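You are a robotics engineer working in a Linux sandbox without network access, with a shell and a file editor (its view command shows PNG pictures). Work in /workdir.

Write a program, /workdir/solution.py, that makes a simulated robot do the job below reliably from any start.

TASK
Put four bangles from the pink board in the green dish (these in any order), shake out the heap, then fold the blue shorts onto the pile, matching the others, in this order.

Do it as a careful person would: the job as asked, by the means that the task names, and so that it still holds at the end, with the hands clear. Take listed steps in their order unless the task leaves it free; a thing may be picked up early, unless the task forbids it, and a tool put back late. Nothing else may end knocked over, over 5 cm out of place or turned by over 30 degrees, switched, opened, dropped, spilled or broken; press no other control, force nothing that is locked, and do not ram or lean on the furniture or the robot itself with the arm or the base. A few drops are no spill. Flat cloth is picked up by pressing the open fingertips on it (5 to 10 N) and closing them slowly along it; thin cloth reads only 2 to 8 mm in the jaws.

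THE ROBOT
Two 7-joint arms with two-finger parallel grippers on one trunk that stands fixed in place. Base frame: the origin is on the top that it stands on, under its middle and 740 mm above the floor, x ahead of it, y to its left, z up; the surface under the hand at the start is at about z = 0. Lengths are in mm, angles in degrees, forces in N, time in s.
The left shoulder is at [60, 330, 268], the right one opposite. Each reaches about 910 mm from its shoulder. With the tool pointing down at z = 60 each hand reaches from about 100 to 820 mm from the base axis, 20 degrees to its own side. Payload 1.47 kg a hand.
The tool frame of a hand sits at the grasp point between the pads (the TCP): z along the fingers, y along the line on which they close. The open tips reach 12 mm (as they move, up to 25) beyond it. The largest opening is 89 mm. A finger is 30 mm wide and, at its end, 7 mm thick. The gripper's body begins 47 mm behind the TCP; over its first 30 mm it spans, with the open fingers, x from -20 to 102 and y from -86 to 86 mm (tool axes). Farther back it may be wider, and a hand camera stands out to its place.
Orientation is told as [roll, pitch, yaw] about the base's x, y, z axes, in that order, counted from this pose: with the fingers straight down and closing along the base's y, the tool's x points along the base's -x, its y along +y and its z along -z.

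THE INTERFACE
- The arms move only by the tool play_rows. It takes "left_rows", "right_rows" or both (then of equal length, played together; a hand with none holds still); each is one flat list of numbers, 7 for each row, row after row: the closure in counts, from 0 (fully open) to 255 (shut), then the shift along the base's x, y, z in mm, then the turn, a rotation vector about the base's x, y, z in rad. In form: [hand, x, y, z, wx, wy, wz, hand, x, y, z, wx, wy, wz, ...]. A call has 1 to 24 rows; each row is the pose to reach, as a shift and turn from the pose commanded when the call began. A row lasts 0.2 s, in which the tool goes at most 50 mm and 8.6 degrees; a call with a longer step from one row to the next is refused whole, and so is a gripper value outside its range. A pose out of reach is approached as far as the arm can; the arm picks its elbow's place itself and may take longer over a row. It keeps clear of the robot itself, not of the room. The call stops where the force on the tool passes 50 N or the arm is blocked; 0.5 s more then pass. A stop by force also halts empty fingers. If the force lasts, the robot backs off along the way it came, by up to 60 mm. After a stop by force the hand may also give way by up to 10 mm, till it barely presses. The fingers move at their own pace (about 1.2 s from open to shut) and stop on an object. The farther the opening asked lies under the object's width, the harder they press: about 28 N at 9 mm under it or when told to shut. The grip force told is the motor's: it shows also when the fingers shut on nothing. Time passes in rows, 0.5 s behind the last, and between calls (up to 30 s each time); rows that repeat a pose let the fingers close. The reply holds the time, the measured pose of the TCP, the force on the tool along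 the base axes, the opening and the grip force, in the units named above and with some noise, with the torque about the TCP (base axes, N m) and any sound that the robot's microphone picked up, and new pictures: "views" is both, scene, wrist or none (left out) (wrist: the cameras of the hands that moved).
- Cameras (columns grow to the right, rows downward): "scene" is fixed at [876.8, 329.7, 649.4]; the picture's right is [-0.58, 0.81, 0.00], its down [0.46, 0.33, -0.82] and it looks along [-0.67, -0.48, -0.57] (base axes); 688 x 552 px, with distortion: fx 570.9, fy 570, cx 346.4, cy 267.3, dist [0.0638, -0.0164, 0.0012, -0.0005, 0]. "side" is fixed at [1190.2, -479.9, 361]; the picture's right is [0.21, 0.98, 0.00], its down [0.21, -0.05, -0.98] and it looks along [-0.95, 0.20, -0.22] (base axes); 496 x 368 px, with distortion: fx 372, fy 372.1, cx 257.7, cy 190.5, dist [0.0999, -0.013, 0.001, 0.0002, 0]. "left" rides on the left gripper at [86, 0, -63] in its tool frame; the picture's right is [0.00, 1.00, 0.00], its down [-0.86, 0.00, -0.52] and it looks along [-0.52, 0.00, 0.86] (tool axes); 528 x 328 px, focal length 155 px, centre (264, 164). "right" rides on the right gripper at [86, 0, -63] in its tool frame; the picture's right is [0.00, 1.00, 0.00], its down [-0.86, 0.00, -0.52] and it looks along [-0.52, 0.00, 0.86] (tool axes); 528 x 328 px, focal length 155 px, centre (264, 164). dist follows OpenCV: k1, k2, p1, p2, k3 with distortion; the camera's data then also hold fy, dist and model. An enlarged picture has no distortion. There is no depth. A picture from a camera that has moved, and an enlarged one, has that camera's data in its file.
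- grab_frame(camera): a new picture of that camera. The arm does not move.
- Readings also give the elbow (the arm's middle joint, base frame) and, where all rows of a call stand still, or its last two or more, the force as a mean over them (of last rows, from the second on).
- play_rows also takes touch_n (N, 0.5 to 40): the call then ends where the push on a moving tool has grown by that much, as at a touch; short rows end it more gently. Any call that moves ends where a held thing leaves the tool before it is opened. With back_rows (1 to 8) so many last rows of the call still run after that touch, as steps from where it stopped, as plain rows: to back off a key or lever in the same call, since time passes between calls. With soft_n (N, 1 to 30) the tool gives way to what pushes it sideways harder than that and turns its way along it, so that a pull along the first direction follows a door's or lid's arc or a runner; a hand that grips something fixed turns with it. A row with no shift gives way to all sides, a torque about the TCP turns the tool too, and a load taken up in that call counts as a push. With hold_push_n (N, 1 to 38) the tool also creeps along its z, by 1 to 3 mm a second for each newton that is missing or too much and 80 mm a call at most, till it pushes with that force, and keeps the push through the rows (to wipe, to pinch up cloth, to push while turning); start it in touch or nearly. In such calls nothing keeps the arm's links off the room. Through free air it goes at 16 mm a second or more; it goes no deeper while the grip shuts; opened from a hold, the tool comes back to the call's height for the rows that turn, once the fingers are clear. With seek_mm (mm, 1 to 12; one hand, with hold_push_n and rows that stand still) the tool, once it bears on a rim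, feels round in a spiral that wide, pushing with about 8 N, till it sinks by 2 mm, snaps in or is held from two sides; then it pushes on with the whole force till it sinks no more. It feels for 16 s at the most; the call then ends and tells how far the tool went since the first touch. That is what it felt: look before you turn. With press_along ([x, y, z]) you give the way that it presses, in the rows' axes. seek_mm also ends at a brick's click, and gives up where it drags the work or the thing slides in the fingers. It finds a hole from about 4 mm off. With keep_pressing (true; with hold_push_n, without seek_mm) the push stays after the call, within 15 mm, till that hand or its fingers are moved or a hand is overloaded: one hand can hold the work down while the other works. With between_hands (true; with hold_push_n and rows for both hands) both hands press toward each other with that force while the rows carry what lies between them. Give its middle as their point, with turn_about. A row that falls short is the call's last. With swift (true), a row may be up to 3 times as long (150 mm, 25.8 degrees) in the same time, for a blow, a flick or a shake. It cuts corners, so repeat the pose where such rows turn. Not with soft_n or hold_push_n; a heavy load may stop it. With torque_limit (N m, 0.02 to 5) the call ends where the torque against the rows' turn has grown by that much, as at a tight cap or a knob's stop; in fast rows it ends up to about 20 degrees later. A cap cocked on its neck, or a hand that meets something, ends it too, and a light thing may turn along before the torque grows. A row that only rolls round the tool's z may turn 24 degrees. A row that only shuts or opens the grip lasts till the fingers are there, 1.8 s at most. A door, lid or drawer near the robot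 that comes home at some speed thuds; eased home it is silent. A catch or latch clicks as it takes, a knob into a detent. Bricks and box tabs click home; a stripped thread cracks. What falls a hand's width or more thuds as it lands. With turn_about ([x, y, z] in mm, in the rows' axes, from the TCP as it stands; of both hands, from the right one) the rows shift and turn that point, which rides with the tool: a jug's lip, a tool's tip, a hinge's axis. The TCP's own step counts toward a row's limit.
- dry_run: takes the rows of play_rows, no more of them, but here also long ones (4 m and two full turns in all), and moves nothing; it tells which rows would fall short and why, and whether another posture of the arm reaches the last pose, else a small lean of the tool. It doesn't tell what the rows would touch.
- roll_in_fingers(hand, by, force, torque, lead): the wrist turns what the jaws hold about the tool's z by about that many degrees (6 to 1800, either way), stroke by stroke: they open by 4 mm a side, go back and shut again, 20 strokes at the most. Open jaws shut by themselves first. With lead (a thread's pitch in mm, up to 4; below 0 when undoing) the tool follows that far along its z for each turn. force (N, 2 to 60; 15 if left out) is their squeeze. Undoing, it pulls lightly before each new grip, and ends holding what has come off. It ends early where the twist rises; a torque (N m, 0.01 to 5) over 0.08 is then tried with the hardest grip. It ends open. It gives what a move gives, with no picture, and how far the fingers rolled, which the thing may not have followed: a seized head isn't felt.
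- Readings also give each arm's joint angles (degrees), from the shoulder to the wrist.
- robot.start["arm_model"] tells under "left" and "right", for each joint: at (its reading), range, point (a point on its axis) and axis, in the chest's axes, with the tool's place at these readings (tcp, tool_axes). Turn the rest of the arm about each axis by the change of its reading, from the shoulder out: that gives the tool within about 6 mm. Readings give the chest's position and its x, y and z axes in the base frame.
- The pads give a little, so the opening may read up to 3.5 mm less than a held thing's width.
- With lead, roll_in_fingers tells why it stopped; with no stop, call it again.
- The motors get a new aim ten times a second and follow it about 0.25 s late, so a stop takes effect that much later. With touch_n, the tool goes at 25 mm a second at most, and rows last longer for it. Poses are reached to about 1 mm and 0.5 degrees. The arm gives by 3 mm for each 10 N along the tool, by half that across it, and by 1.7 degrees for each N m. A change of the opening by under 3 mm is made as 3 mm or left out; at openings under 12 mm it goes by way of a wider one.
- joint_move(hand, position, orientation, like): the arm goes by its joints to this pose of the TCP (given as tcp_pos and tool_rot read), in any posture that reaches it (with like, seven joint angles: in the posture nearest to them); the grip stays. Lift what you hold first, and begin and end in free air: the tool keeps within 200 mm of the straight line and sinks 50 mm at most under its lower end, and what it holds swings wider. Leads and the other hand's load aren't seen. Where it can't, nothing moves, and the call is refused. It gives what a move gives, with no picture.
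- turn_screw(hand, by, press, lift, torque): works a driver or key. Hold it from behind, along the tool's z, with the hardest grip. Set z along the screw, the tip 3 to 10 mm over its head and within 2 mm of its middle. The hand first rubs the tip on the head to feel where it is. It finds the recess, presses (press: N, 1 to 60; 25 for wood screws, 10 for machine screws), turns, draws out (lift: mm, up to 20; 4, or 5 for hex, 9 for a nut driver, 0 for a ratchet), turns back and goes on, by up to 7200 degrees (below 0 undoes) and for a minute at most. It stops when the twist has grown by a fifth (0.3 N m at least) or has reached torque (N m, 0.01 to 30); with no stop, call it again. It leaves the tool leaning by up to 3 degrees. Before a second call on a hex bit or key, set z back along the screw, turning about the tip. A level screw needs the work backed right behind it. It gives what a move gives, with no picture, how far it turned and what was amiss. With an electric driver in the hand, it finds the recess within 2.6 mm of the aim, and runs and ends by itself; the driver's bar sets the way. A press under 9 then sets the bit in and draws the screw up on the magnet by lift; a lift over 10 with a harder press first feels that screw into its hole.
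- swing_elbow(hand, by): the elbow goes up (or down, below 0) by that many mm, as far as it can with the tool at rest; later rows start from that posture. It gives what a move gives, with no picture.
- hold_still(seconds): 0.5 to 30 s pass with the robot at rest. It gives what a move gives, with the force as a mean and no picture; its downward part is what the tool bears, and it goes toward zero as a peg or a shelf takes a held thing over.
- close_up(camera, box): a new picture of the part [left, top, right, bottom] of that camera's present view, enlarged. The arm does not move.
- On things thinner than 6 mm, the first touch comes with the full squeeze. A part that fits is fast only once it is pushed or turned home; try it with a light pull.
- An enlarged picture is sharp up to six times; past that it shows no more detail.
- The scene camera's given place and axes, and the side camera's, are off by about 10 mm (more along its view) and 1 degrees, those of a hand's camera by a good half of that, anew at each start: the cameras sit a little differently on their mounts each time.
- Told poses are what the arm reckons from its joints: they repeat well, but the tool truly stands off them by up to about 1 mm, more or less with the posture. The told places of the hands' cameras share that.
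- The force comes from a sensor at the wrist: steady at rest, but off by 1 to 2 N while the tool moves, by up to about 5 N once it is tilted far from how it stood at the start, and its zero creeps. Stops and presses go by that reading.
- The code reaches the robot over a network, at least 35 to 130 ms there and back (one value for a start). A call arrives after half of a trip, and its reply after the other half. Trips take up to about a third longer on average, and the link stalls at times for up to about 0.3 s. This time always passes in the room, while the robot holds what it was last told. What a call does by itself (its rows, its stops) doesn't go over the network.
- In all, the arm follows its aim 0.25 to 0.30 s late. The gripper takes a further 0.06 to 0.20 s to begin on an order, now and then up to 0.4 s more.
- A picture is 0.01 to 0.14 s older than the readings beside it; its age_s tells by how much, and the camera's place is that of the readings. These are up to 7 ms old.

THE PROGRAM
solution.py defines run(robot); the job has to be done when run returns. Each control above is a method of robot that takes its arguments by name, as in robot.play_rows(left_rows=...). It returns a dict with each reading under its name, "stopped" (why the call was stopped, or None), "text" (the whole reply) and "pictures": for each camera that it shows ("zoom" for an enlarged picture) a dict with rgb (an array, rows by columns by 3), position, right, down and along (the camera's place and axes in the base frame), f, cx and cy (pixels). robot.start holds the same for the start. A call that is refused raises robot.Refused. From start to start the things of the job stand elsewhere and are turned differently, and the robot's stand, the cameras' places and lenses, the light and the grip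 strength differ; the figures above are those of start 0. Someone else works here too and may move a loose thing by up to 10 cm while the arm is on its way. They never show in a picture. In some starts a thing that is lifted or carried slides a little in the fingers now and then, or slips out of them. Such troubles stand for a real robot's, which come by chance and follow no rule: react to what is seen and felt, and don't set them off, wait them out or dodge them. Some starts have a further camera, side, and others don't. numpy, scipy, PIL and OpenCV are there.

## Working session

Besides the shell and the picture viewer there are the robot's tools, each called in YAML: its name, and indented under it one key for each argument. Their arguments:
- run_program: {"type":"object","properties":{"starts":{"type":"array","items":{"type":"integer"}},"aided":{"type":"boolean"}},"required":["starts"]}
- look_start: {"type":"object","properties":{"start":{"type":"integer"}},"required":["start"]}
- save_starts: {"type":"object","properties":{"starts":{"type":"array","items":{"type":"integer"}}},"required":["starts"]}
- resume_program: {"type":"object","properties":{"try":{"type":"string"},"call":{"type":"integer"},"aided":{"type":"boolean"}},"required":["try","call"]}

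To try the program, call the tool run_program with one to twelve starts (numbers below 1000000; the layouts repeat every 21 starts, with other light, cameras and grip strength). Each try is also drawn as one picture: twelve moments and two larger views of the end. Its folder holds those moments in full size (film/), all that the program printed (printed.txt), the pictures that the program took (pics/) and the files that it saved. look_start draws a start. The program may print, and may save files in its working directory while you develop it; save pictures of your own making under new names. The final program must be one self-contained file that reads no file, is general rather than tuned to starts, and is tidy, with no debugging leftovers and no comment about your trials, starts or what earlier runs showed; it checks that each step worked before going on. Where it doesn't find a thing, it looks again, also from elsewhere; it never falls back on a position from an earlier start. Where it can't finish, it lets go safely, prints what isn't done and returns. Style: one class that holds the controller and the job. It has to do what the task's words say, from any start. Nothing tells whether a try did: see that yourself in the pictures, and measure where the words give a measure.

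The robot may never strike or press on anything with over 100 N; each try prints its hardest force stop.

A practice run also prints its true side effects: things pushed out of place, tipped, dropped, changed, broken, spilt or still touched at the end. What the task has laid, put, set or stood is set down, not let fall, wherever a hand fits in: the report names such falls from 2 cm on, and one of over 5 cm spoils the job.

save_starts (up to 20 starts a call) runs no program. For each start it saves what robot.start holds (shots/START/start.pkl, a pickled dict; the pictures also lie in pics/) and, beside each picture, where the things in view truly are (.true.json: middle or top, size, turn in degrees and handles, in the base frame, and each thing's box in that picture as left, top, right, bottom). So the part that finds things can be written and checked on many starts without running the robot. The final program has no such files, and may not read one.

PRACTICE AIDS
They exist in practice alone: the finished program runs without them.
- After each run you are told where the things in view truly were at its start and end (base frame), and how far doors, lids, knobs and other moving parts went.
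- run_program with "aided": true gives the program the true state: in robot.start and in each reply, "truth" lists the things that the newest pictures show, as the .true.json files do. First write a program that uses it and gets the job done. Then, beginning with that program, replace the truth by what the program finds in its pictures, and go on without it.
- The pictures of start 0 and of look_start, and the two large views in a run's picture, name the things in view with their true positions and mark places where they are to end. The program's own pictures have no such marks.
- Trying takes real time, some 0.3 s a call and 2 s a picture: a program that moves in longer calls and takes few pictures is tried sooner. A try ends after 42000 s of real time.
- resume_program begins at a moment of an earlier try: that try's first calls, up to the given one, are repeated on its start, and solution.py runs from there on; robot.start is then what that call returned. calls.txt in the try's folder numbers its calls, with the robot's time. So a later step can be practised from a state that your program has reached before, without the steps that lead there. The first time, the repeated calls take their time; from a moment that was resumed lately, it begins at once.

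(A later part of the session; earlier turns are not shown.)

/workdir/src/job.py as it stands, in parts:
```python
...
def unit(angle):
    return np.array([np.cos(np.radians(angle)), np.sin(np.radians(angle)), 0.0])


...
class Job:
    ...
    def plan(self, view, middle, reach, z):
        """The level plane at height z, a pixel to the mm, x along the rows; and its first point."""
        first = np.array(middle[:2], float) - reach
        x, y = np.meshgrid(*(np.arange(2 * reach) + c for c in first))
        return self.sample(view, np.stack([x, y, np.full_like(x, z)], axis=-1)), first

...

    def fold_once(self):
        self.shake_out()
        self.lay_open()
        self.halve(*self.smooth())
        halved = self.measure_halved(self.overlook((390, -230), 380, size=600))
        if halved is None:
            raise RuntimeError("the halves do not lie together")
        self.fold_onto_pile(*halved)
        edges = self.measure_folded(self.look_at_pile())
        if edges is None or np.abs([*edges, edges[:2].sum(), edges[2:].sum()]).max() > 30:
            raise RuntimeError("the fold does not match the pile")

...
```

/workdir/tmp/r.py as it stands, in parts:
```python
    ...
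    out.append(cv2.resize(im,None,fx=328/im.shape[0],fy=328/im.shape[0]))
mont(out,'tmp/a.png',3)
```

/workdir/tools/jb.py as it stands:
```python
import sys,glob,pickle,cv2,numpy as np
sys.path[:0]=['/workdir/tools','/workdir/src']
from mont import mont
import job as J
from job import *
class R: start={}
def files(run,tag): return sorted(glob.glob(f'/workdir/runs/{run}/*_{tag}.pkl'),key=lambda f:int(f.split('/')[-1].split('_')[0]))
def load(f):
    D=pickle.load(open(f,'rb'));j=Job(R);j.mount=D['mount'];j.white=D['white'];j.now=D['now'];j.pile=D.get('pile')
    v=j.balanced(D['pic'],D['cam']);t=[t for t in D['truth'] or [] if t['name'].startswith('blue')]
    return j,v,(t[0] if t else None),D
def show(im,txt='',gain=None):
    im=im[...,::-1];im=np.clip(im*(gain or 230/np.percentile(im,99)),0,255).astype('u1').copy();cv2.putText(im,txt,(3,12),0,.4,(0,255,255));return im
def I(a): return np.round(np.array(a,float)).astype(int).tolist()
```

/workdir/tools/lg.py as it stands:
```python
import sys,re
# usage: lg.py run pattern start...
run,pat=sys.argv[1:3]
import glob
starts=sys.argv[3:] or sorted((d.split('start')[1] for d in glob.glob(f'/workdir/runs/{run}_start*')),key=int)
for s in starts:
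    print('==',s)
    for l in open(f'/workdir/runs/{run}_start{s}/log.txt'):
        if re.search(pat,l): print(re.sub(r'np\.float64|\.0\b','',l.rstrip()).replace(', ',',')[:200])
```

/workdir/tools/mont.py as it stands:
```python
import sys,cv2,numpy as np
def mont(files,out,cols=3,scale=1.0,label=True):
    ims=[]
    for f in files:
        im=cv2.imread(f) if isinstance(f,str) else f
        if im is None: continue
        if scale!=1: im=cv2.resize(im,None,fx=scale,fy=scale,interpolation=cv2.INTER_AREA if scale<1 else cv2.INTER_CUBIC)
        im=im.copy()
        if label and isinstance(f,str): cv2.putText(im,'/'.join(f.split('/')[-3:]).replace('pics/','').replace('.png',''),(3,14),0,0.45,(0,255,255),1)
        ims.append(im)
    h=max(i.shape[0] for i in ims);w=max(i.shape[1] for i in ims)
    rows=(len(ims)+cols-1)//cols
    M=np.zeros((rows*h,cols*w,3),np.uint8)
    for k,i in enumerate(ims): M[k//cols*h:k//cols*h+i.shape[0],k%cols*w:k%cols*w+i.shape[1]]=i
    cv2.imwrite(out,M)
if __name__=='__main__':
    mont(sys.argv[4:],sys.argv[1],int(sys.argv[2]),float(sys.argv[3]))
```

run_program:
  starts: [0,1,2,3,4,6,8,11,12,13,14,18]
  aided: true

```text
start 0: the program ran to its end; ended at 277 s after 181 calls; force stops 0; side effects: none; picture: runs/033_start0/film.png
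truly, at the start (base frame, mm): bangle middle [531.0, -172.0, 14.0], turned 71.0 degrees; keep dish top [488.0, 99.0, 10.0], turned 86.0 degrees; bangle middle [431.0, -35.0, 15.0], turned -94.0 degrees; bangle middle [530.0, -62.0, 15.0], turned 27.0 degrees; bangle middle [430.0, -318.0, 9.0], turned 39.0 degrees; blue denim shorts middle [187.0, -687.0, 33.0], its own corners (two of the hem, then the upper outer ends) [[115.0, -749.0, 1.0], [232.0, -732.0, 1.0], [238.0, -666.0, 3.0], [64.0, -624.0, 6.0]], the middle of its top edge [225.0, -589.0, 1.0], 24% lying open; folded cream shorts middle [245.0, 32.0, 34.0], turned 88.0 degrees; pink board middle [330.0, 19.0, 3.0], turned 86.0 degrees; folded black shorts middle [253.0, 29.0, 15.0], turned 85.0 degrees; green dish middle [488.0, 99.0, 19.0], turned 86.0 degrees
truly, at the end (base frame, mm): bangle middle [455.0, 72.0, 19.0], turned -98.0 degrees; keep dish top [488.0, 100.0, 10.0], turned 86.0 degrees; bangle middle [521.0, 130.0, 19.0], turned 30.0 degrees; bangle middle [459.0, 135.0, 19.0], turned 67.0 degrees; bangle middle [517.0, 68.0, 19.0], turned 42.0 degrees; blue denim shorts middle [348.0, -603.0, 21.0], its own corners (two of the hem, then the upper outer ends) [[565.0, -452.0, 4.0], [535.0, -674.0, 15.0], [138.0, -643.0, 15.0], [306.0, -538.0, 14.0]], the middle of its top edge [178.0, -678.0, 15.0], 43% lying open; folded cream shorts middle [245.0, 32.0, 34.0], turned 88.0 degrees; pink board middle [330.0, 19.0, 3.0], turned 86.0 degrees; green dish middle [488.0, 100.0, 19.0], turned 86.0 degrees; folded black shorts middle [253.0, 29.0, 15.0], turned 85.0 degrees; yellow small plug middle [341.0, 345.0, 6.0], turned 90.0 degrees; yellow lead middle [459.0, 375.0, 2.0]; yellow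 wide plug middle [340.0, 405.0, 6.0], turned 90.0 degrees; white small plug middle [339.0, 459.0, 6.0], turned 90.0 degrees
truly, parts that move: pink mailer front wall turns from 90 (shut) to 0 (open) degrees: 0 at the start, 0 to 0 on the way, 0 at the end; pink mailer left front ear turns from 90 (shut) to 0 (open) degrees: -0 at the start, -0 to -0 on the way, -0 at the end; pink mailer right front ear turns from 90 (shut) to 0 (open) degrees: -0 at the start, -0 to -0 on the way, -0 at the end; pink mailer left inner wall turns from 90 (shut) to 0 (open) degrees: 0 at the start, 0 to 0 on the way, 0 at the end; pink mailer left wall top turns from 90 (shut) to 0 (open) degrees: 0 at the start, 0 to 0 on the way, 0 at the end; pink mailer left outer wall turns from 90 (shut) to 0 (open) degrees: 0 at the start, 0 to 0 on the way, 0 at the end

start 1: the program ran to its end; ended at 312 s after 189 calls; force stops 0; side effects: none; picture: runs/033_start1/film.png
truly, at the start (base frame, mm): bangle middle [553.0, -103.0, 13.0], turned 87.0 degrees; keep dish top [471.0, 159.0, 10.0], turned 89.0 degrees; bangle middle [424.0, -61.0, 15.0], turned -91.0 degrees; bangle middle [507.0, 18.0, 15.0], turned -91.0 degrees; bangle middle [421.0, 22.0, 15.0], turned -91.0 degrees; blue denim shorts middle [241.0, -706.0, 33.0], its own corners (two of the hem, then the upper outer ends) [[173.0, -774.0, 1.0], [288.0, -748.0, 1.0], [290.0, -682.0, 3.0], [114.0, -652.0, 6.0]], the middle of its top edge [272.0, -606.0, 1.0], 24% lying open; folded cream shorts middle [232.0, 80.0, 34.0], turned 90.0 degrees; folded black shorts middle [242.0, 81.0, 15.0], turned 88.0 degrees; pink board middle [318.0, 71.0, 3.0], turned 89.0 degrees; green dish middle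 [471.0, 159.0, 19.0], turned 89.0 degrees
truly, at the end (base frame, mm): bangle middle [502.0, 188.0, 19.0], turned -89.0 degrees; keep dish top [471.0, 159.0, 10.0], turned 89.0 degrees; bangle middle [440.0, 189.0, 19.0], turned -101.0 degrees; bangle middle [502.0, 126.0, 19.0], turned -47.0 degrees; bangle middle [440.0, 128.0, 19.0], turned 81.0 degrees; blue denim shorts middle [252.0, 57.0, 57.0], its own corners (two of the hem, then the upper outer ends) [[235.0, 227.0, 50.0], [186.0, 193.0, 45.0], [84.0, 66.0, 49.0], [110.0, 95.0, 85.0]], the middle of its top edge [122.0, -74.0, 74.0], 31% lying open; folded cream shorts middle [232.0, 80.0, 34.0], turned 90.0 degrees; pink board middle [318.0, 71.0, 3.0], turned 89.0 degrees; green dish middle [471.0, 159.0, 19.0], turned 89.0 degrees; folded black shorts middle [242.0, 81.0, 15.0], turned 88.0 degrees; yellow small plug middle [341.0, 395.0, 6.0], turned 90.0 degrees; yellow lead middle [459.0, 425.0, 2.0]; yellow wide plug middle [340.0, 455.0, 6.0], turned 90.0 degrees
truly, parts that move: pink mailer front wall turns from 90 (shut) to 0 (open) degrees: 0 at the start, 0 to 0 on the way, 0 at the end; pink mailer right front ear turns from 90 (shut) to 0 (open) degrees: -0 at the start, -0 to -0 on the way, -0 at the end; pink mailer left front ear turns from 90 (shut) to 0 (open) degrees: -0 at the start, -0 to -0 on the way, -0 at the end; pink mailer left outer wall turns from 90 (shut) to 0 (open) degrees: 0 at the start, 0 to 0 on the way, 0 at the end; pink mailer left inner wall turns from 90 (shut) to 0 (open) degrees: 0 at the start, 0 to 0 on the way, 0 at the end; pink mailer left wall top turns from 90 (shut) to 0 (open) degrees: 0 at the start, 0 to 0 on the way, 0 at the end

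start 2: the program ran to its end; ended at 277 s after 173 calls; force stops 0; side effects: none; picture: runs/033_start2/film.png
truly, at the start (base frame, mm): bangle middle [571.0, -136.0, 15.0], turned -28.0 degrees; keep dish top [486.0, -1.0, 10.0], turned 91.0 degrees; bangle middle [531.0, -223.0, 15.0], turned -89.0 degrees; bangle middle [472.0, -364.0, 9.0], turned -30.0 degrees; bangle middle [439.0, -139.0, 15.0], turned -89.0 degrees; blue denim shorts middle [248.0, -807.0, 33.0], its own corners (two of the hem, then the upper outer ends) [[186.0, -879.0, 1.0], [300.0, -845.0, 1.0], [296.0, -778.0, 3.0], [117.0, -763.0, 6.0]], the middle of its top edge [272.0, -704.0, 1.0], 24% lying open; green dish middle [486.0, -1.0, 19.0], turned 91.0 degrees; pink board middle [335.0, -92.0, 3.0], turned 91.0 degrees; folded cream shorts middle [249.0, -86.0, 34.0], turned 92.0 degrees; folded black shorts middle [259.0, -83.0, 15.0], turned 89.0 degrees
truly, at the end (base frame, mm): bangle middle [516.0, 32.0, 19.0], turned -128.0 degrees; keep dish top [486.0, -1.0, 10.0], turned 91.0 degrees; bangle middle [454.0, 31.0, 19.0], turned -24.0 degrees; bangle middle [518.0, -31.0, 19.0], turned -92.0 degrees; bangle middle [455.0, -32.0, 19.0], turned -29.0 degrees; blue denim shorts middle [266.0, -106.0, 57.0], its own corners (two of the hem, then the upper outer ends) [[261.0, 41.0, 45.0], [193.0, 32.0, 47.0], [85.0, -96.0, 59.0], [117.0, -78.0, 83.0]], the middle of its top edge [118.0, -248.0, 71.0], 33% lying open; yellow small plug middle [341.0, 295.0, 6.0], turned 90.0 degrees; green dish middle [486.0, -1.0, 19.0], turned 91.0 degrees; folded cream shorts middle [249.0, -86.0, 34.0], turned 92.0 degrees; pink board middle [335.0, -93.0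, 3.0], turned 91.0 degrees; yellow wide plug middle [340.0, 355.0, 6.0], turned 90.0 degrees; yellow lead middle [459.0, 325.0, 2.0]; folded black shorts middle [259.0, -83.0, 15.0], turned 89.0 degrees; white small plug middle [339.0, 409.0, 6.0], turned 90.0 degrees; white lead middle [460.0, 439.0, 2.0]; white wide plug middle [340.0, 469.0, 6.0], turned 90.0 degrees
truly, parts that move: pink mailer left front ear turns from 90 (shut) to 0 (open) degrees: -0 at the start, -0 to -0 on the way, -0 at the end; pink mailer front wall turns from 90 (shut) to 0 (open) degrees: 0 at the start, 0 to 0 on the way, 0 at the end; pink mailer right front ear turns from 90 (shut) to 0 (open) degrees: -0 at the start, -0 to -0 on the way, -0 at the end

start 3: the program ran to its end; ended at 220 s after 145 calls; force stops 0; side effects: none; picture: runs/033_start3/film.png
truly, at the start (base frame, mm): bangle middle [527.0, -122.0, 15.0], turned 119.0 degrees; keep dish top [482.0, 121.0, 10.0], turned 87.0 degrees; bangle middle [543.0, -23.0, 15.0], turned 15.0 degrees; bangle middle [427.0, -14.0, 15.0], turned -93.0 degrees; bangle middle [426.0, -96.0, 15.0], turned -93.0 degrees; blue denim shorts middle [143.0, -727.0, 33.0], its own corners (two of the hem, then the upper outer ends) [[99.0, -812.0, 2.0], [201.0, -752.0, 1.0], [182.0, -689.0, 3.0], [5.0, -715.0, 6.0]], the middle of its top edge [142.0, -622.0, 1.0], 24% lying open; green dish middle [482.0, 121.0, 19.0], turned 87.0 degrees; pink board middle [326.0, 40.0, 3.0], turned 87.0 degrees; folded cream shorts middle [241.0, 52.0, 34.0], turned 88.0 degrees; folded black shorts middle [249.0, 50.0, 15.0], turned 85.0 degrees
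truly, at the end (base frame, mm): bangle middle [517.0, 151.0, 19.0], turned 162.0 degrees; keep dish top [482.0, 121.0, 10.0], turned 87.0 degrees; bangle middle [454.0, 154.0, 19.0], turned 16.0 degrees; bangle middle [513.0, 89.0, 19.0], turned -51.0 degrees; bangle middle [450.0, 93.0, 19.0], turned 117.0 degrees; blue denim shorts middle [427.0, -345.0, 2.0], its own corners (two of the hem, then the upper outer ends) [[636.0, -605.0, 11.0], [637.0, -104.0, -71.0], [213.0, -149.0, 20.0], [192.0, -490.0, 1.0]], the middle of its top edge [207.0, -302.0, 2.0], 85% lying open; folded cream shorts middle [241.0, 52.0, 34.0], turned 88.0 degrees; pink board middle [326.0, 40.0, 3.0], turned 87.0 degrees; green dish middle [482.0, 121.0, 19.0], turned 87.0 degrees; folded black shorts middle [249.0, 50.0, 15.0], turned 85.0 degrees; yellow small plug middle [341.0, 395.0, 6.0], turned 90.0 degrees; yellow lead middle [459.0, 425.0, 2.0]; yellow wide plug middle [340.0, 455.0, 6.0], turned 90.0 degrees

start 4: the program ran to its end; ended at 343 s after 212 calls; force stops 0; side effects: none; picture: runs/033_start4/film.png
truly, at the start (base frame, mm): bangle middle [429.0, -249.0, 9.0], turned 140.0 degrees; keep dish top [464.0, 177.0, 10.0], turned 94.0 degrees; bangle middle [521.0, -43.0, 15.0], turned -86.0 degrees; bangle middle [425.0, 36.0, 15.0], turned -86.0 degrees; bangle middle [547.0, 45.0, 15.0], turned -112.0 degrees; blue denim shorts middle [115.0, -661.0, 33.0], its own corners (two of the hem, then the upper outer ends) [[43.0, -723.0, 1.0], [160.0, -706.0, 1.0], [166.0, -640.0, 3.0], [-8.0, -598.0, 6.0]], the middle of its top edge [153.0, -563.0, 1.0], 24% lying open; folded cream shorts middle [232.0, 79.0, 34.0], turned 95.0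 degrees; folded black shorts middle [241.0, 85.0, 15.0], turned 92.0 degrees; pink board middle [318.0, 77.0, 3.0], turned 94.0 degrees; green dish middle [464.0, 177.0, 19.0], turned 94.0 degrees
truly, at the end (base frame, mm): bangle middle [495.0, 212.0, 19.0], turned -132.0 degrees; keep dish top [464.0, 177.0, 10.0], turned 94.0 degrees; bangle middle [432.0, 207.0, 19.0], turned -113.0 degrees; bangle middle [500.0, 150.0, 19.0], turned -81.0 degrees; bangle middle [437.0, 146.0, 19.0], turned 145.0 degrees; blue denim shorts middle [251.0, 46.0, 56.0], its own corners (two of the hem, then the upper outer ends) [[199.0, 162.0, 48.0], [171.0, 185.0, 61.0], [79.0, 69.0, 56.0], [100.0, 91.0, 84.0]], the middle of its top edge [103.0, -88.0, 69.0], 31% lying open; folded cream shorts middle [232.0, 79.0, 34.0], turned 95.0 degrees; pink board middle [318.0, 78.0, 3.0], turned 94.0 degrees; green dish middle [464.0, 177.0, 19.0], turned 94.0 degrees; folded black shorts middle [241.0, 85.0, 15.0], turned 92.0 degrees; yellow small plug middle [341.0, 395.0, 6.0], turned 90.0 degrees; yellow lead middle [459.0, 425.0, 2.0]; yellow wide plug middle [340.0, 455.0, 6.0], turned 90.0 degrees
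truly, parts that move: pink mailer front wall turns from 90 (shut) to 0 (open) degrees: 0 at the start, 0 to 0 on the way, 0 at the end; pink mailer right front ear turns from 90 (shut) to 0 (open) degrees: -0 at the start, -0 to -0 on the way, -0 at the end; pink mailer left front ear turns from 90 (shut) to 0 (open) degrees: -0 at the start, -0 to -0 on the way, -0 at the end; pink mailer right outer wall turns from 90 (shut) to 0 (open) degrees: 0 at the start, 0 to 0 on the way, 0 at the end; pink mailer left inner wall turns from 90 (shut) to 0 (open) degrees: 0 at the start, 0 to 0 on the way, 0 at the end; pink mailer left wall top turns from 90 (shut) to 0 (open) degrees: 0 at the start, 0 to 0 on the way, 0 at the end; pink mailer left outer wall turns from 90 (shut) to 0 (open) degrees: 0 at the start, 0 to 0 on the way, 0 at the end

start 6: the program ran to its end; ended at 600 s after 427 calls; force stops 0; side effects: none; picture: runs/033_start6/film.png
truly, at the start (base frame, mm): bangle middle [564.0, 55.0, 15.0], turned 175.0 degrees; keep dish top [479.0, 171.0, 10.0], turned 93.0 degrees; bangle middle [533.0, -49.0, 15.0], turned -87.0 degrees; bangle middle [414.0, -273.0, 9.0], turned -2.0 degrees; bangle middle [438.0, 31.0, 15.0], turned -87.0 degrees; blue denim shorts middle [98.0, -720.0, 33.0], its own corners (two of the hem, then the upper outer ends) [[54.0, -805.0, 1.0], [156.0, -746.0, 1.0], [138.0, -682.0, 3.0], [-40.0, -708.0, 6.0]], the middle of its top edge [97.0, -615.0, 1.0], 24% lying open; pink board middle [331.0, 74.0, 3.0], turned 93.0 degrees; green dish middle [479.0, 171.0, 19.0], turned 93.0 degrees; folded cream shorts middle [245.0, 77.0, 34.0], turned 94.0 degrees; folded black shorts middle [254.0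, 83.0, 15.0], turned 91.0 degrees
truly, at the end (base frame, mm): bangle middle [509.0, 204.0, 19.0], turned 174.0 degrees; keep dish top [479.0, 171.0, 10.0], turned 93.0 degrees; bangle middle [446.0, 201.0, 19.0], turned -81.0 degrees; bangle middle [512.0, 142.0, 19.0], turned -91.0 degrees; bangle middle [449.0, 138.0, 19.0], turned 7.0 degrees; blue denim shorts middle [371.0, -625.0, 23.0], its own corners (two of the hem, then the upper outer ends) [[396.0, -544.0, 46.0], [347.0, -684.0, 2.0], [284.0, -828.0, 4.0], [390.0, -743.0, 4.0]], the middle of its top edge [290.0, -744.0, 26.0], 33% lying open; folded cream shorts middle [245.0, 77.0, 34.0], turned 94.0 degrees; pink board middle [331.0, 74.0, 3.0], turned 93.0 degrees; folded black shorts middle [254.0, 83.0, 15.0], turned 91.0 degrees; green dish middle [479.0, 171.0, 19.0], turned 93.0 degrees; yellow small plug middle [341.0, 395.0, 6.0], turned 90.0 degrees; yellow lead middle [459.0, 425.0, 2.0]; yellow wide plug middle [340.0, 455.0, 6.0], turned 90.0 degrees
truly, parts that move: pink mailer front wall turns from 90 (shut) to 0 (open) degrees: 0 at the start, 0 to 0 on the way, 0 at the end; pink mailer right front ear turns from 90 (shut) to 0 (open) degrees: -0 at the start, -0 to -0 on the way, -0 at the end; pink mailer left front ear turns from 90 (shut) to 0 (open) degrees: -0 at the start, -0 to -0 on the way, -0 at the end; pink mailer left inner wall turns from 90 (shut) to 0 (open) degrees: 0 at the start, 0 to 0 on the way, 0 at the end; pink mailer left wall top turns from 90 (shut) to 0 (open) degrees: 0 at the start, 0 to 0 on the way, 0 at the end

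start 8: the program ran to its end; ended at 235 s after 157 calls; force stops 0; side effects: none; picture: runs/033_start8/film.png
truly, at the start (base frame, mm): bangle middle [426.0, -56.0, 15.0], turned -84.0 degrees; keep dish top [459.0, 86.0, 10.0], turned 96.0 degrees; bangle middle [517.0, -38.0, 15.0], turned -74.0 degrees; bangle middle [544.0, -143.0, 15.0], turned 36.0 degrees; bangle middle [395.0, -342.0, 9.0], turned -135.0 degrees; blue denim shorts middle [107.0, -794.0, 33.0], its own corners (two of the hem, then the upper outer ends) [[29.0, -850.0, 1.0], [147.0, -843.0, 1.0], [159.0, -777.0, 3.0], [-11.0, -721.0, 6.0]], the middle of its top edge [153.0, -700.0, 1.0], 24% lying open; folded cream shorts middle [232.0, -22.0, 34.0], turned 98.0 degrees; folded black shorts middle [240.0, -19.0, 15.0], turned 95.0 degrees; pink board middle [318.0, -20.0, 3.0], turned 96.0 degrees; green dish middle [459.0, 86.0, 19.0], turned 96.0 degrees
truly, at the end (base frame, mm): bangle middle [487.0, 123.0, 19.0], turned -90.0 degrees; keep dish top [459.0, 86.0, 10.0], turned 96.0 degrees; bangle middle [424.0, 115.0, 19.0], turned -85.0 degrees; bangle middle [494.0, 60.0, 19.0], turned 36.0 degrees; bangle middle [433.0, 52.0, 19.0], turned -131.0 degrees; blue denim shorts middle [432.0, -343.0, 5.0], its own corners (two of the hem, then the upper outer ends) [[632.0, -606.0, 17.0], [658.0, -81.0, -27.0], [226.0, -183.0, 70.0], [192.0, -499.0, 8.0]], the middle of its top edge [215.0, -322.0, 2.0], 82% lying open; green dish middle [459.0, 86.0, 19.0], turned 96.0 degrees; folded cream shorts middle [232.0, -22.0, 34.0], turned 98.0 degrees; pink board middle [318.0, -20.0, 3.0], turned 96.0 degrees; yellow small plug middle [341.0, 295.0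, 6.0], turned 90.0 degrees; folded black shorts middle [240.0, -19.0, 15.0], turned 95.0 degrees; yellow wide plug middle [340.0, 355.0, 6.0], turned 90.0 degrees; yellow lead middle [459.0, 325.0, 2.0]; white small plug middle [339.0, 409.0, 6.0], turned 90.0 degrees; white lead middle [460.0, 439.0, 2.0]; white wide plug middle [340.0, 469.0, 6.0], turned 90.0 degrees

start 11: the program ran to its end; ended at 289 s after 186 calls; force stops 0; side effects: none; picture: runs/033_start11/film.png
truly, at the start (base frame, mm): bangle middle [462.0, -340.0, 9.0], turned 117.0 degrees; keep dish top [461.0, 50.0, 10.0], turned 93.0 degrees; bangle middle [547.0, -88.0, 15.0], turned -128.0 degrees; bangle middle [421.0, -91.0, 15.0], turned -87.0 degrees; bangle middle [550.0, -183.0, 15.0], turned -141.0 degrees; blue denim shorts middle [230.0, -821.0, 33.0], its own corners (two of the hem, then the upper outer ends) [[180.0, -903.0, 1.0], [286.0, -851.0, 1.0], [272.0, -786.0, 3.0], [93.0, -800.0, 6.0]], the middle of its top edge [236.0, -717.0, 1.0], 24% lying open; folded cream shorts middle [229.0, -47.0, 34.0], turned 95.0 degrees; pink board middle [315.0, -49.0, 3.0], turned 93.0 degrees; green dish middle [461.0, 50.0, 19.0], turned 93.0 degrees; folded black shorts middle [237.0, -41.0, 15.0], turned 92.0 degrees
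truly, at the end (base frame, mm): bangle middle [492.0, 85.0, 19.0], turned -141.0 degrees; keep dish top [461.0, 50.0, 10.0], turned 93.0 degrees; bangle middle [429.0, 83.0, 19.0], turned -131.0 degrees; bangle middle [496.0, 24.0, 19.0], turned -137.0 degrees; bangle middle [433.0, 18.0, 19.0], turned 120.0 degrees; blue denim shorts middle [245.0, -94.0, 57.0], its own corners (two of the hem, then the upper outer ends) [[219.0, 96.0, 54.0], [159.0, -79.0, 45.0], [69.0, -137.0, 55.0], [87.0, -46.0, 69.0]], the middle of its top edge [124.0, -231.0, 54.0], 34% lying open; green dish middle [461.0, 50.0, 19.0], turned 93.0 degrees; yellow small plug middle [341.0, 295.0, 6.0], turned 90.0 degrees; folded cream shorts middle [229.0, -47.0, 34.0], turned 95.0 degrees; pink board middle [315.0, -49.0, 3.0], turned 93.0 degrees; folded black shorts middle [238.0, -41.0, 15.0], turned 92.0 degrees; yellow wide plug middle [340.0, 355.0, 6.0], turned 90.0 degrees; yellow lead middle [459.0, 325.0, 2.0]; white small plug middle [339.0, 409.0, 6.0], turned 90.0 degrees; white lead middle [460.0, 439.0, 2.0]; white wide plug middle [340.0, 469.0, 6.0], turned 90.0 degrees
truly, parts that move: pink mailer front wall turns from 90 (shut) to 0 (open) degrees: 0 at the start, 0 to 0 on the way, 0 at the end; pink mailer left front ear turns from 90 (shut) to 0 (open) degrees: -0 at the start, -0 to -0 on the way, -0 at the end; pink mailer right front ear turns from 90 (shut) to 0 (open) degrees: -0 at the start, -0 to -0 on the way, -0 at the end

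start 12: the program ran to its end; ended at 303 s after 198 calls; force stops 0; side effects: none; picture: runs/033_start12/film.png
truly, at the start (base frame, mm): bangle middle [531.0, -229.0, 15.0], turned 29.0 degrees; keep dish top [495.0, 10.0, 10.0], turned 88.0 degrees; bangle middle [419.0, -339.0, 9.0], turned -60.0 degrees; bangle middle [582.0, -120.0, 15.0], turned -165.0 degrees; bangle middle [442.0, -126.0, 15.0], turned -92.0 degrees; blue denim shorts middle [220.0, -822.0, 33.0], its own corners (two of the hem, then the upper outer ends) [[132.0, -859.0, 1.0], [249.0, -879.0, 1.0], [275.0, -817.0, 3.0], [122.0, -725.0, 6.0]], the middle of its top edge [287.0, -741.0, 1.0], 24% lying open; folded cream shorts middle [254.0, -65.0, 34.0], turned 90.0 degrees; folded black shorts middle [264.0, -65.0, 15.0], turned 87.0 degrees; pink board middle [340.0, -75.0, 3.0], turned 88.0 degrees; green dish middle [495.0, 10.0, 19.0], turned 88.0 degrees
truly, at the end (base frame, mm): bangle middle [463.0, -21.0, 19.0], turned -98.0 degrees; keep dish top [495.0, 10.0, 10.0], turned 88.0 degrees; bangle middle [528.0, 40.0, 19.0], turned -160.0 degrees; bangle middle [463.0, 46.0, 19.0], turned 34.0 degrees; bangle middle [526.0, -22.0, 19.0], turned -59.0 degrees; blue denim shorts middle [256.0, -114.0, 61.0], its own corners (two of the hem, then the upper outer ends) [[241.0, 50.0, 46.0], [198.0, -95.0, 45.0], [154.0, -157.0, 45.0], [131.0, -39.0, 77.0]], the middle of its top edge [121.0, -210.0, 74.0], 32% lying open; yellow small plug middle [341.0, 295.0, 6.0], turned 90.0 degrees; green dish middle [495.0, 10.0, 19.0], turned 88.0 degrees; folded cream shorts middle [255.0, -65.0, 34.0], turned 90.0 degrees; pink board middle [340.0, -75.0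, 3.0], turned 88.0 degrees; folded black shorts middle [264.0, -65.0, 15.0], turned 87.0 degrees; yellow wide plug middle [340.0, 355.0, 6.0], turned 90.0 degrees; yellow lead middle [459.0, 325.0, 2.0]; white small plug middle [339.0, 409.0, 6.0], turned 90.0 degrees; white lead middle [460.0, 439.0, 2.0]; white wide plug middle [340.0, 469.0, 6.0], turned 90.0 degrees

start 13: the program ran to its end; ended at 354 s after 236 calls; force stops 0; side effects: none; picture: runs/033_start13/film.png
truly, at the start (base frame, mm): bangle middle [427.0, 5.0, 15.0], turned -83.0 degrees; keep dish top [458.0, 147.0, 10.0], turned 97.0 degrees; bangle middle [528.0, -69.0, 15.0], turned -83.0 degrees; bangle middle [482.0, -272.0, 9.0], turned -159.0 degrees; bangle middle [531.0, 19.0, 15.0], turned 166.0 degrees; blue denim shorts middle [137.0, -642.0, 33.0], its own corners (two of the hem, then the upper outer ends) [[80.0, -719.0, 1.0], [190.0, -677.0, 1.0], [182.0, -611.0, 3.0], [3.0, -608.0, 6.0]], the middle of its top edge [153.0, -539.0, 1.0], 24% lying open; green dish middle [458.0, 147.0, 19.0], turned 97.0 degrees; pink board middle [318.0, 39.0, 3.0], turned 97.0 degrees; folded cream shorts middle [232.0, 36.0, 34.0], turned 98.0 degrees; folded black shorts middle [240.0, 38.0, 15.0], turned 96.0 degrees
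truly, at the end (base frame, mm): bangle middle [486.0, 183.0, 19.0], turned -126.0 degrees; keep dish top [458.0, 148.0, 10.0], turned 97.0 degrees; bangle middle [424.0, 175.0, 19.0], turned 168.0 degrees; bangle middle [494.0, 121.0, 19.0], turned -87.0 degrees; bangle middle [432.0, 113.0, 19.0], turned -156.0 degrees; blue denim shorts middle [250.0, 18.0, 55.0], its own corners (two of the hem, then the upper outer ends) [[202.0, 154.0, 45.0], [146.0, 153.0, 57.0], [81.0, 20.0, 74.0], [126.0, 25.0, 95.0]], the middle of its top edge [117.0, -136.0, 59.0], 32% lying open; green dish middle [458.0, 148.0, 19.0], turned 97.0 degrees; folded cream shorts middle [232.0, 36.0, 34.0], turned 98.0 degrees; pink board middle [318.0, 39.0, 3.0], turned 97.0 degrees; folded black shorts middle [240.0, 38.0, 15.0], turned 96.0 degrees; yellow small plug middle [341.0, 395.0, 6.0], turned 90.0 degrees; yellow lead middle [459.0, 425.0, 2.0]; yellow wide plug middle [340.0, 455.0, 6.0], turned 90.0 degrees
truly, parts that move: pink mailer front wall turns from 90 (shut) to 0 (open) degrees: 0 at the start, 0 to 0 on the way, 0 at the end; pink mailer left front ear turns from 90 (shut) to 0 (open) degrees: -0 at the start, -0 to -0 on the way, -0 at the end; pink mailer right front ear turns from 90 (shut) to 0 (open) degrees: -0 at the start, -0 to -0 on the way, -0 at the end; pink mailer left outer wall turns from 90 (shut) to 0 (open) degrees: 0 at the start, 0 to 0 on the way, 0 at the end; pink mailer right outer wall turns from 90 (shut) to 0 (open) degrees: 0 at the start, 0 to 0 on the way, 0 at the end

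start 14: the program ran to its end; ended at 341 s after 226 calls; force stops 0; side effects: none; picture: runs/033_start14/film.png
truly, at the start (base frame, mm): bangle middle [415.0, -108.0, 15.0], turned -94.0 degrees; keep dish top [472.0, 26.0, 10.0], turned 86.0 degrees; bangle middle [448.0, -338.0, 9.0], turned -88.0 degrees; bangle middle [544.0, -106.0, 15.0], turned 93.0 degrees; bangle middle [542.0, -221.0, 14.0], turned 32.0 degrees; blue denim shorts middle [122.0, -752.0, 33.0], its own corners (two of the hem, then the upper outer ends) [[52.0, -817.0, 1.0], [168.0, -797.0, 1.0], [173.0, -730.0, 3.0], [-2.0, -693.0, 6.0]], the middle of its top edge [158.0, -654.0, 1.0], 24% lying open; folded cream shorts middle [230.0, -41.0, 34.0], turned 87.0 degrees; folded black shorts middle [238.0, -43.0, 15.0], turned 85.0 degrees; pink board middle [315.0, -54.0, 3.0], turned 86.0 degrees; green dish middle [472.0, 26.0, 19.0], turned 86.0 degrees
truly, at the end (base frame, mm): bangle middle [503.0, 60.0, 19.0], turned -136.0 degrees; keep dish top [471.0, 31.0, 10.0], turned 88.0 degrees; bangle middle [441.0, 63.0, 19.0], turned 96.0 degrees; bangle middle [501.0, -2.0, 19.0], turned 32.0 degrees; bangle middle [439.0, 0.0, 19.0], turned -81.0 degrees; blue denim shorts middle [236.0, -111.0, 60.0], its own corners (two of the hem, then the upper outer ends) [[230.0, 69.0, 60.0], [165.0, -128.0, 45.0], [118.0, -143.0, 54.0], [108.0, -48.0, 67.0]], the middle of its top edge [111.0, -231.0, 56.0], 30% lying open; green dish middle [471.0, 31.0, 19.0], turned 88.0 degrees; yellow small plug middle [341.0, 295.0, 6.0], turned 90.0 degrees; folded cream shorts middle [230.0, -40.0, 34.0], turned 87.0 degrees; pink board middle [315.0, -54.0, 3.0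], turned 86.0 degrees; folded black shorts middle [238.0, -43.0, 15.0], turned 85.0 degrees; yellow wide plug middle [340.0, 355.0, 6.0], turned 90.0 degrees; yellow lead middle [459.0, 325.0, 2.0]; white small plug middle [339.0, 409.0, 6.0], turned 90.0 degrees; white lead middle [460.0, 439.0, 2.0]; white wide plug middle [340.0, 469.0, 6.0], turned 90.0 degrees
truly, parts that move: pink mailer front wall turns from 90 (shut) to 0 (open) degrees: 0 at the start, 0 to 0 on the way, 0 at the end; pink mailer left front ear turns from 90 (shut) to 0 (open) degrees: -0 at the start, -0 to -0 on the way, -0 at the end; pink mailer right front ear turns from 90 (shut) to 0 (open) degrees: -0 at the start, -0 to -0 on the way, -0 at the end

start 18: the program ran to its end; ended at 245 s after 187 calls; force stops 0; side effects: none; picture: runs/033_start18/film.png
truly, at the start (base frame, mm): bangle middle [539.0, -202.0, 15.0], turned -90.0 degrees; keep dish top [497.0, 21.0, 10.0], turned 90.0 degrees; bangle middle [534.0, -119.0, 15.0], turned -90.0 degrees; bangle middle [443.0, -331.0, 9.0], turned 77.0 degrees; bangle middle [448.0, -116.0, 15.0], turned -90.0 degrees; blue denim shorts middle [151.0, -845.0, 33.0], its own corners (two of the hem, then the upper outer ends) [[59.0, -872.0, 1.0], [173.0, -905.0, 1.0], [206.0, -847.0, 3.0], [65.0, -737.0, 6.0]], the middle of its top edge [227.0, -772.0, 1.0], 24% lying open; folded cream shorts middle [259.0, -59.0, 34.0], turned 91.0 degrees; folded black shorts middle [269.0, -58.0, 15.0], turned 88.0 degrees; pink board middle [345.0, -67.0, 3.0], turned 90.0 degrees; green dish middle [497.0, 21.0, 19.0], turned 90.0 degrees
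truly, at the end (base frame, mm): bangle middle [530.0, 54.0, 19.0], turned -92.0 degrees; keep dish top [497.0, 21.0, 10.0], turned 90.0 degrees; bangle middle [468.0, 53.0, 19.0], turned -89.0 degrees; bangle middle [530.0, -8.0, 19.0], turned -87.0 degrees; bangle middle [467.0, -10.0, 19.0], turned 83.0 degrees; blue denim shorts middle [381.0, -600.0, 18.0], its own corners (two of the hem, then the upper outer ends) [[215.0, -668.0, 19.0], [349.0, -677.0, 1.0], [225.0, -545.0, 2.0], [513.0, -379.0, 12.0]], the middle of its top edge [347.0, -435.0, 8.0], 36% lying open; yellow small plug middle [341.0, 295.0, 6.0], turned 90.0 degrees; green dish middle [497.0, 21.0, 19.0], turned 90.0 degrees; folded cream shorts middle [259.0, -59.0, 34.0], turned 91.0 degrees; pink board middle [345.0, -67.0, 3.0], turned 90.0 degrees; folded black shorts middle [269.0, -58.0, 15.0], turned 88.0 degrees; yellow wide plug middle [340.0, 355.0, 6.0], turned 90.0 degrees; yellow lead middle [459.0, 325.0, 2.0]; white small plug middle [339.0, 409.0, 6.0], turned 90.0 degrees; white lead middle [460.0, 439.0, 2.0]; white wide plug middle [340.0, 469.0, 6.0], turned 90.0 degrees
truly, parts that move: pink mailer front wall turns from 90 (shut) to 0 (open) degrees: 0 at the start, 0 to 0 on the way, 0 at the end; pink mailer left front ear turns from 90 (shut) to 0 (open) degrees: -0 at the start, -0 to -0 on the way, -0 at the end; pink mailer right front ear turns from 90 (shut) to 0 (open) degrees: -0 at the start, -0 to -0 on the way, -0 at the end
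```

```bash
cd /workdir; python3 tools/lg.py 033 'variant|W2|with the|  open \(|open None|  halved|folded|STOP|Error' | grep -v ' own ' | cut -c1-130
```

```text
== 0
variant 0 140
  W2 [340,-318,290] true [338,-317,284]
  open ([199,-331,0],-3.7,[[189,180],[236,207],[261,248],[279,262]])
  open ([213,-320,0],-2.8,[[187,176],[247,208],[276,263],[296,287]])
  STOP stopped in row 23 (left hand): the held thing left the tool; the commanded pose is now the measured one
with the shorts: stopped in row 23 (left hand): the held thing left the tool; the commanded pose is now the measured one
    print("variant",s.k,s.low); super().run()
    raise RuntimeError("the shorts are not folded onto the pile")
RuntimeError: the shorts are not folded onto the pile
== 1
variant 1 220
  W2 [342,-322,281] true [339,-330,275]
  open ([209,-336,0],-6.9,[[179,173],[234,219],[257,238],[276,251]])
  open ([222,-323,0],-7.4,[[185,180],[245,240],[269,268],[289,292]])
  halved ([486,-338,0],[-9,251])
  folded [34,31,31,-8] pile [370,-77,38] 0.6
with the shorts: the fold does not match the pile
    print("variant",s.k,s.low); super().run()
    raise RuntimeError("the shorts are not folded onto the pile")
RuntimeError: the shorts are not folded onto the pile
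== 2
variant 2 140
  W2 [344,-319,285] true [347,-318,282]
  open ([227,-335,0],-10.7,[[187,176],[234,241],[257,263],[275,281]])
  halved ([501,-377,0],[-15,269])
  folded [27,42,36,-24] pile [391,-233,38] 1.2
with the shorts: the fold does not match the pile
    print("variant",s.k,s.low); super().run()
    raise RuntimeError("the shorts are not folded onto the pile")
RuntimeError: the shorts are not folded onto the pile
== 3
variant 3 220
  W2 [326,-330,279] true [330,-321,278]
  open ([208,-323,0],-6,[[186,183],[228,240],[249,263],[262,285]])
  STOP stopped in row 3 (right hand): the held thing left the tool; the commanded pose is now the measured one
with the shorts: stopped in row 3 (right hand): the held thing left the tool; the commanded pose is now the measured one
    print("variant",s.k,s.low); super().run()
    raise RuntimeError("the shorts are not folded onto the pile")
RuntimeError: the shorts are not folded onto the pile
== 4
variant 4 140
  W2 [404,-264,270] true [350,-307,285]
  W2 [467,-293,280] true [350,-306,284]
  W2 [304,-364,286] true [299,-364,278]
  W2 [346,-309,294] true [342,-308,285]
  open ([245,-342,0],-3,[[189,176],[238,227],[263,240],[282,253]])
  open ([266,-329,0],-1.4,[[188,178],[243,240],[269,259],[288,280]])
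  halved ([543,-314,0],[-2,246])
  folded [29,31,27,-41] pile [383,-64,38] 5.1
with the shorts: the fold does not match the pile
    print("variant",s.k,s.low); super().run()
    raise RuntimeError("the shorts are not folded onto the pile")
RuntimeError: the shorts are not folded onto the pile
== 6
variant 5 220
  W2 False true [406,-319,112]
  W2 False true [334,-369,111]
  W2 False true [466,-338,114]
  W2 [423,-268,286] true [350,-491,113]
  W2 [423,-268,286] true [348,-489,113]
  W2 [424,-268,285] true [348,-489,112]
  W2 [424,-267,286] true [348,-490,113]
  W2 False true [349,-490,112]
  W2 False true [422,-496,109]
  W2 False true [459,-494,109]
with the shorts: the waistband's other end was not caught
    print("variant",s.k,s.low); super().run()
    raise RuntimeError("the shorts are not folded onto the pile")
RuntimeError: the shorts are not folded onto the pile
== 8
variant 6 140
  W2 [339,-328,282] true [341,-330,277]
  open ([201,-347,0],-2.4,[[176,168],[231,208],[254,249],[274,275]])
  open None
with the shorts: the shorts do not lie open
    print("variant",s.k,s.low); super().run()
    raise RuntimeError("the shorts are not folded onto the pile")
RuntimeError: the shorts are not folded onto the pile
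== 11
variant 7 220
  W2 [348,-299,289] true [351,-294,290]
  open ([197,-332,0],-3.1,[[182,169],[239,223],[264,259],[282,284]])
  halved ([469,-324,0],[-6,284])
  folded [34,43,52,-10] pile [379,-190,38] 4.4
with the shorts: the fold does not match the pile
    print("variant",s.k,s.low); super().run()
    raise RuntimeError("the shorts are not folded onto the pile")
RuntimeError: the shorts are not folded onto the pile
== 12
variant 8 140
  W2 [324,-334,287] true [327,-338,280]
  open ([221,-331,0],-9.6,[[187,176],[236,244],[258,265],[277,285]])
  halved ([495,-358,0],[-12,258])
  folded [31,12,51,-38] pile [390,-220,38] -0.8
with the shorts: the fold does not match the pile
    print("variant",s.k,s.low); super().run()
    raise RuntimeError("the shorts are not folded onto the pile")
RuntimeError: the shorts are not folded onto the pile
== 13
variant 9 220
  W2 [463,-287,300] true [347,-307,285]
  W2 [291,-365,281] true [294,-362,279]
  W2 False true [348,-315,280]
  W2 [284,-384,278] true [286,-381,278]
  W2 [403,-263,261] true [349,-312,282]
  W2 [325,-324,273] true [348,-311,282]
  open ([201,-329,0],-4,[[183,182],[229,239],[250,255],[266,278]])
  open ([208,-314,0],-4.4,[[179,173],[239,239],[264,268],[280,293]])
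  halved ([482,-329,0],[-3,273])
  folded [29,38,3,-26] pile [391,-100,38] 7.9
with the shorts: the fold does not match the pile
    print("variant",s.k,s.low); super().run()
    raise RuntimeError("the shorts are not folded onto the pile")
RuntimeError: the shorts are not folded onto the pile
== 14
variant 10 140
  W2 [464,-285,301] true [341,-312,284]
  W2 [293,-377,287] true [290,-375,278]
  W2 [338,-313,294] true [339,-307,287]
  open ([203,-336,0],-4.8,[[183,173],[237,229],[260,236],[279,247]])
  open ([222,-327,0],-1.3,[[183,164],[250,234],[278,245],[303,262]])
  open ([239,-325,0],2.8,[[182,166],[246,240],[273,248],[298,265]])
  halved ([516,-293,0],[2,256])
  folded [30,-9,76,-47] pile [360,-203,38] -3
with the shorts: the fold does not match the pile
    print("variant",s.k,s.low); super().run()
    raise RuntimeError("the shorts are not folded onto the pile")
RuntimeError: the shorts are not folded onto the pile
== 18
variant 11 220
  W2 False true [342,-330,278]
  W2 [313,-397,267] true [311,-382,273]
  W2 False true [358,-316,283]
  W2 [433,-297,250] true [412,-309,286]
  W2 False true [360,-318,280]
  W2 False true [311,-463,274]
  W2 False true [404,-517,274]
  W2 [498,-448,280] true [498,-447,282]
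  W2 False true [350,-313,290]
with the shorts: the waistband's other end was not caught
    print("variant",s.k,s.low); super().run()
    raise RuntimeError("the shorts are not folded onto the pile")
RuntimeError: the shorts are not folded onto the pile
```

```bash
cd /workdir && python3 - <<'E'
import sys;sys.path[:0]=['tools']
from jb import *
out=[]
for s in (1,2,4,11,12,13,14):
    fs=files(f'033_start{s}','fold_once');Ds=[load(f) for f in fs];Ds=[d for d in Ds if d[3]['cam']=='right']
    j,v,t,D=Ds[-1]
    c,a=j.pile;mid=c-140*unit(a)+160*unit(a+90)
    im,first=j.plan(v,mid,230,55);im=show(im)
    P=np.array([c,c-280*unit(a),c-280*unit(a)+319*unit(a+90),c+319*unit(a+90)])[:,:2]-first
    cv2.polylines(im,[P.astype(np.int32)],True,(0,255,0),1)
    im=np.ascontiguousarray(im.transpose(1,0,2)[::-1,::-1]);cv2.putText(im,str(s),(3,14),0,.5,(0,255,255));out.append(im)
mont(out,'tmp/a.png',4)
E
```

```text
(no output)
```

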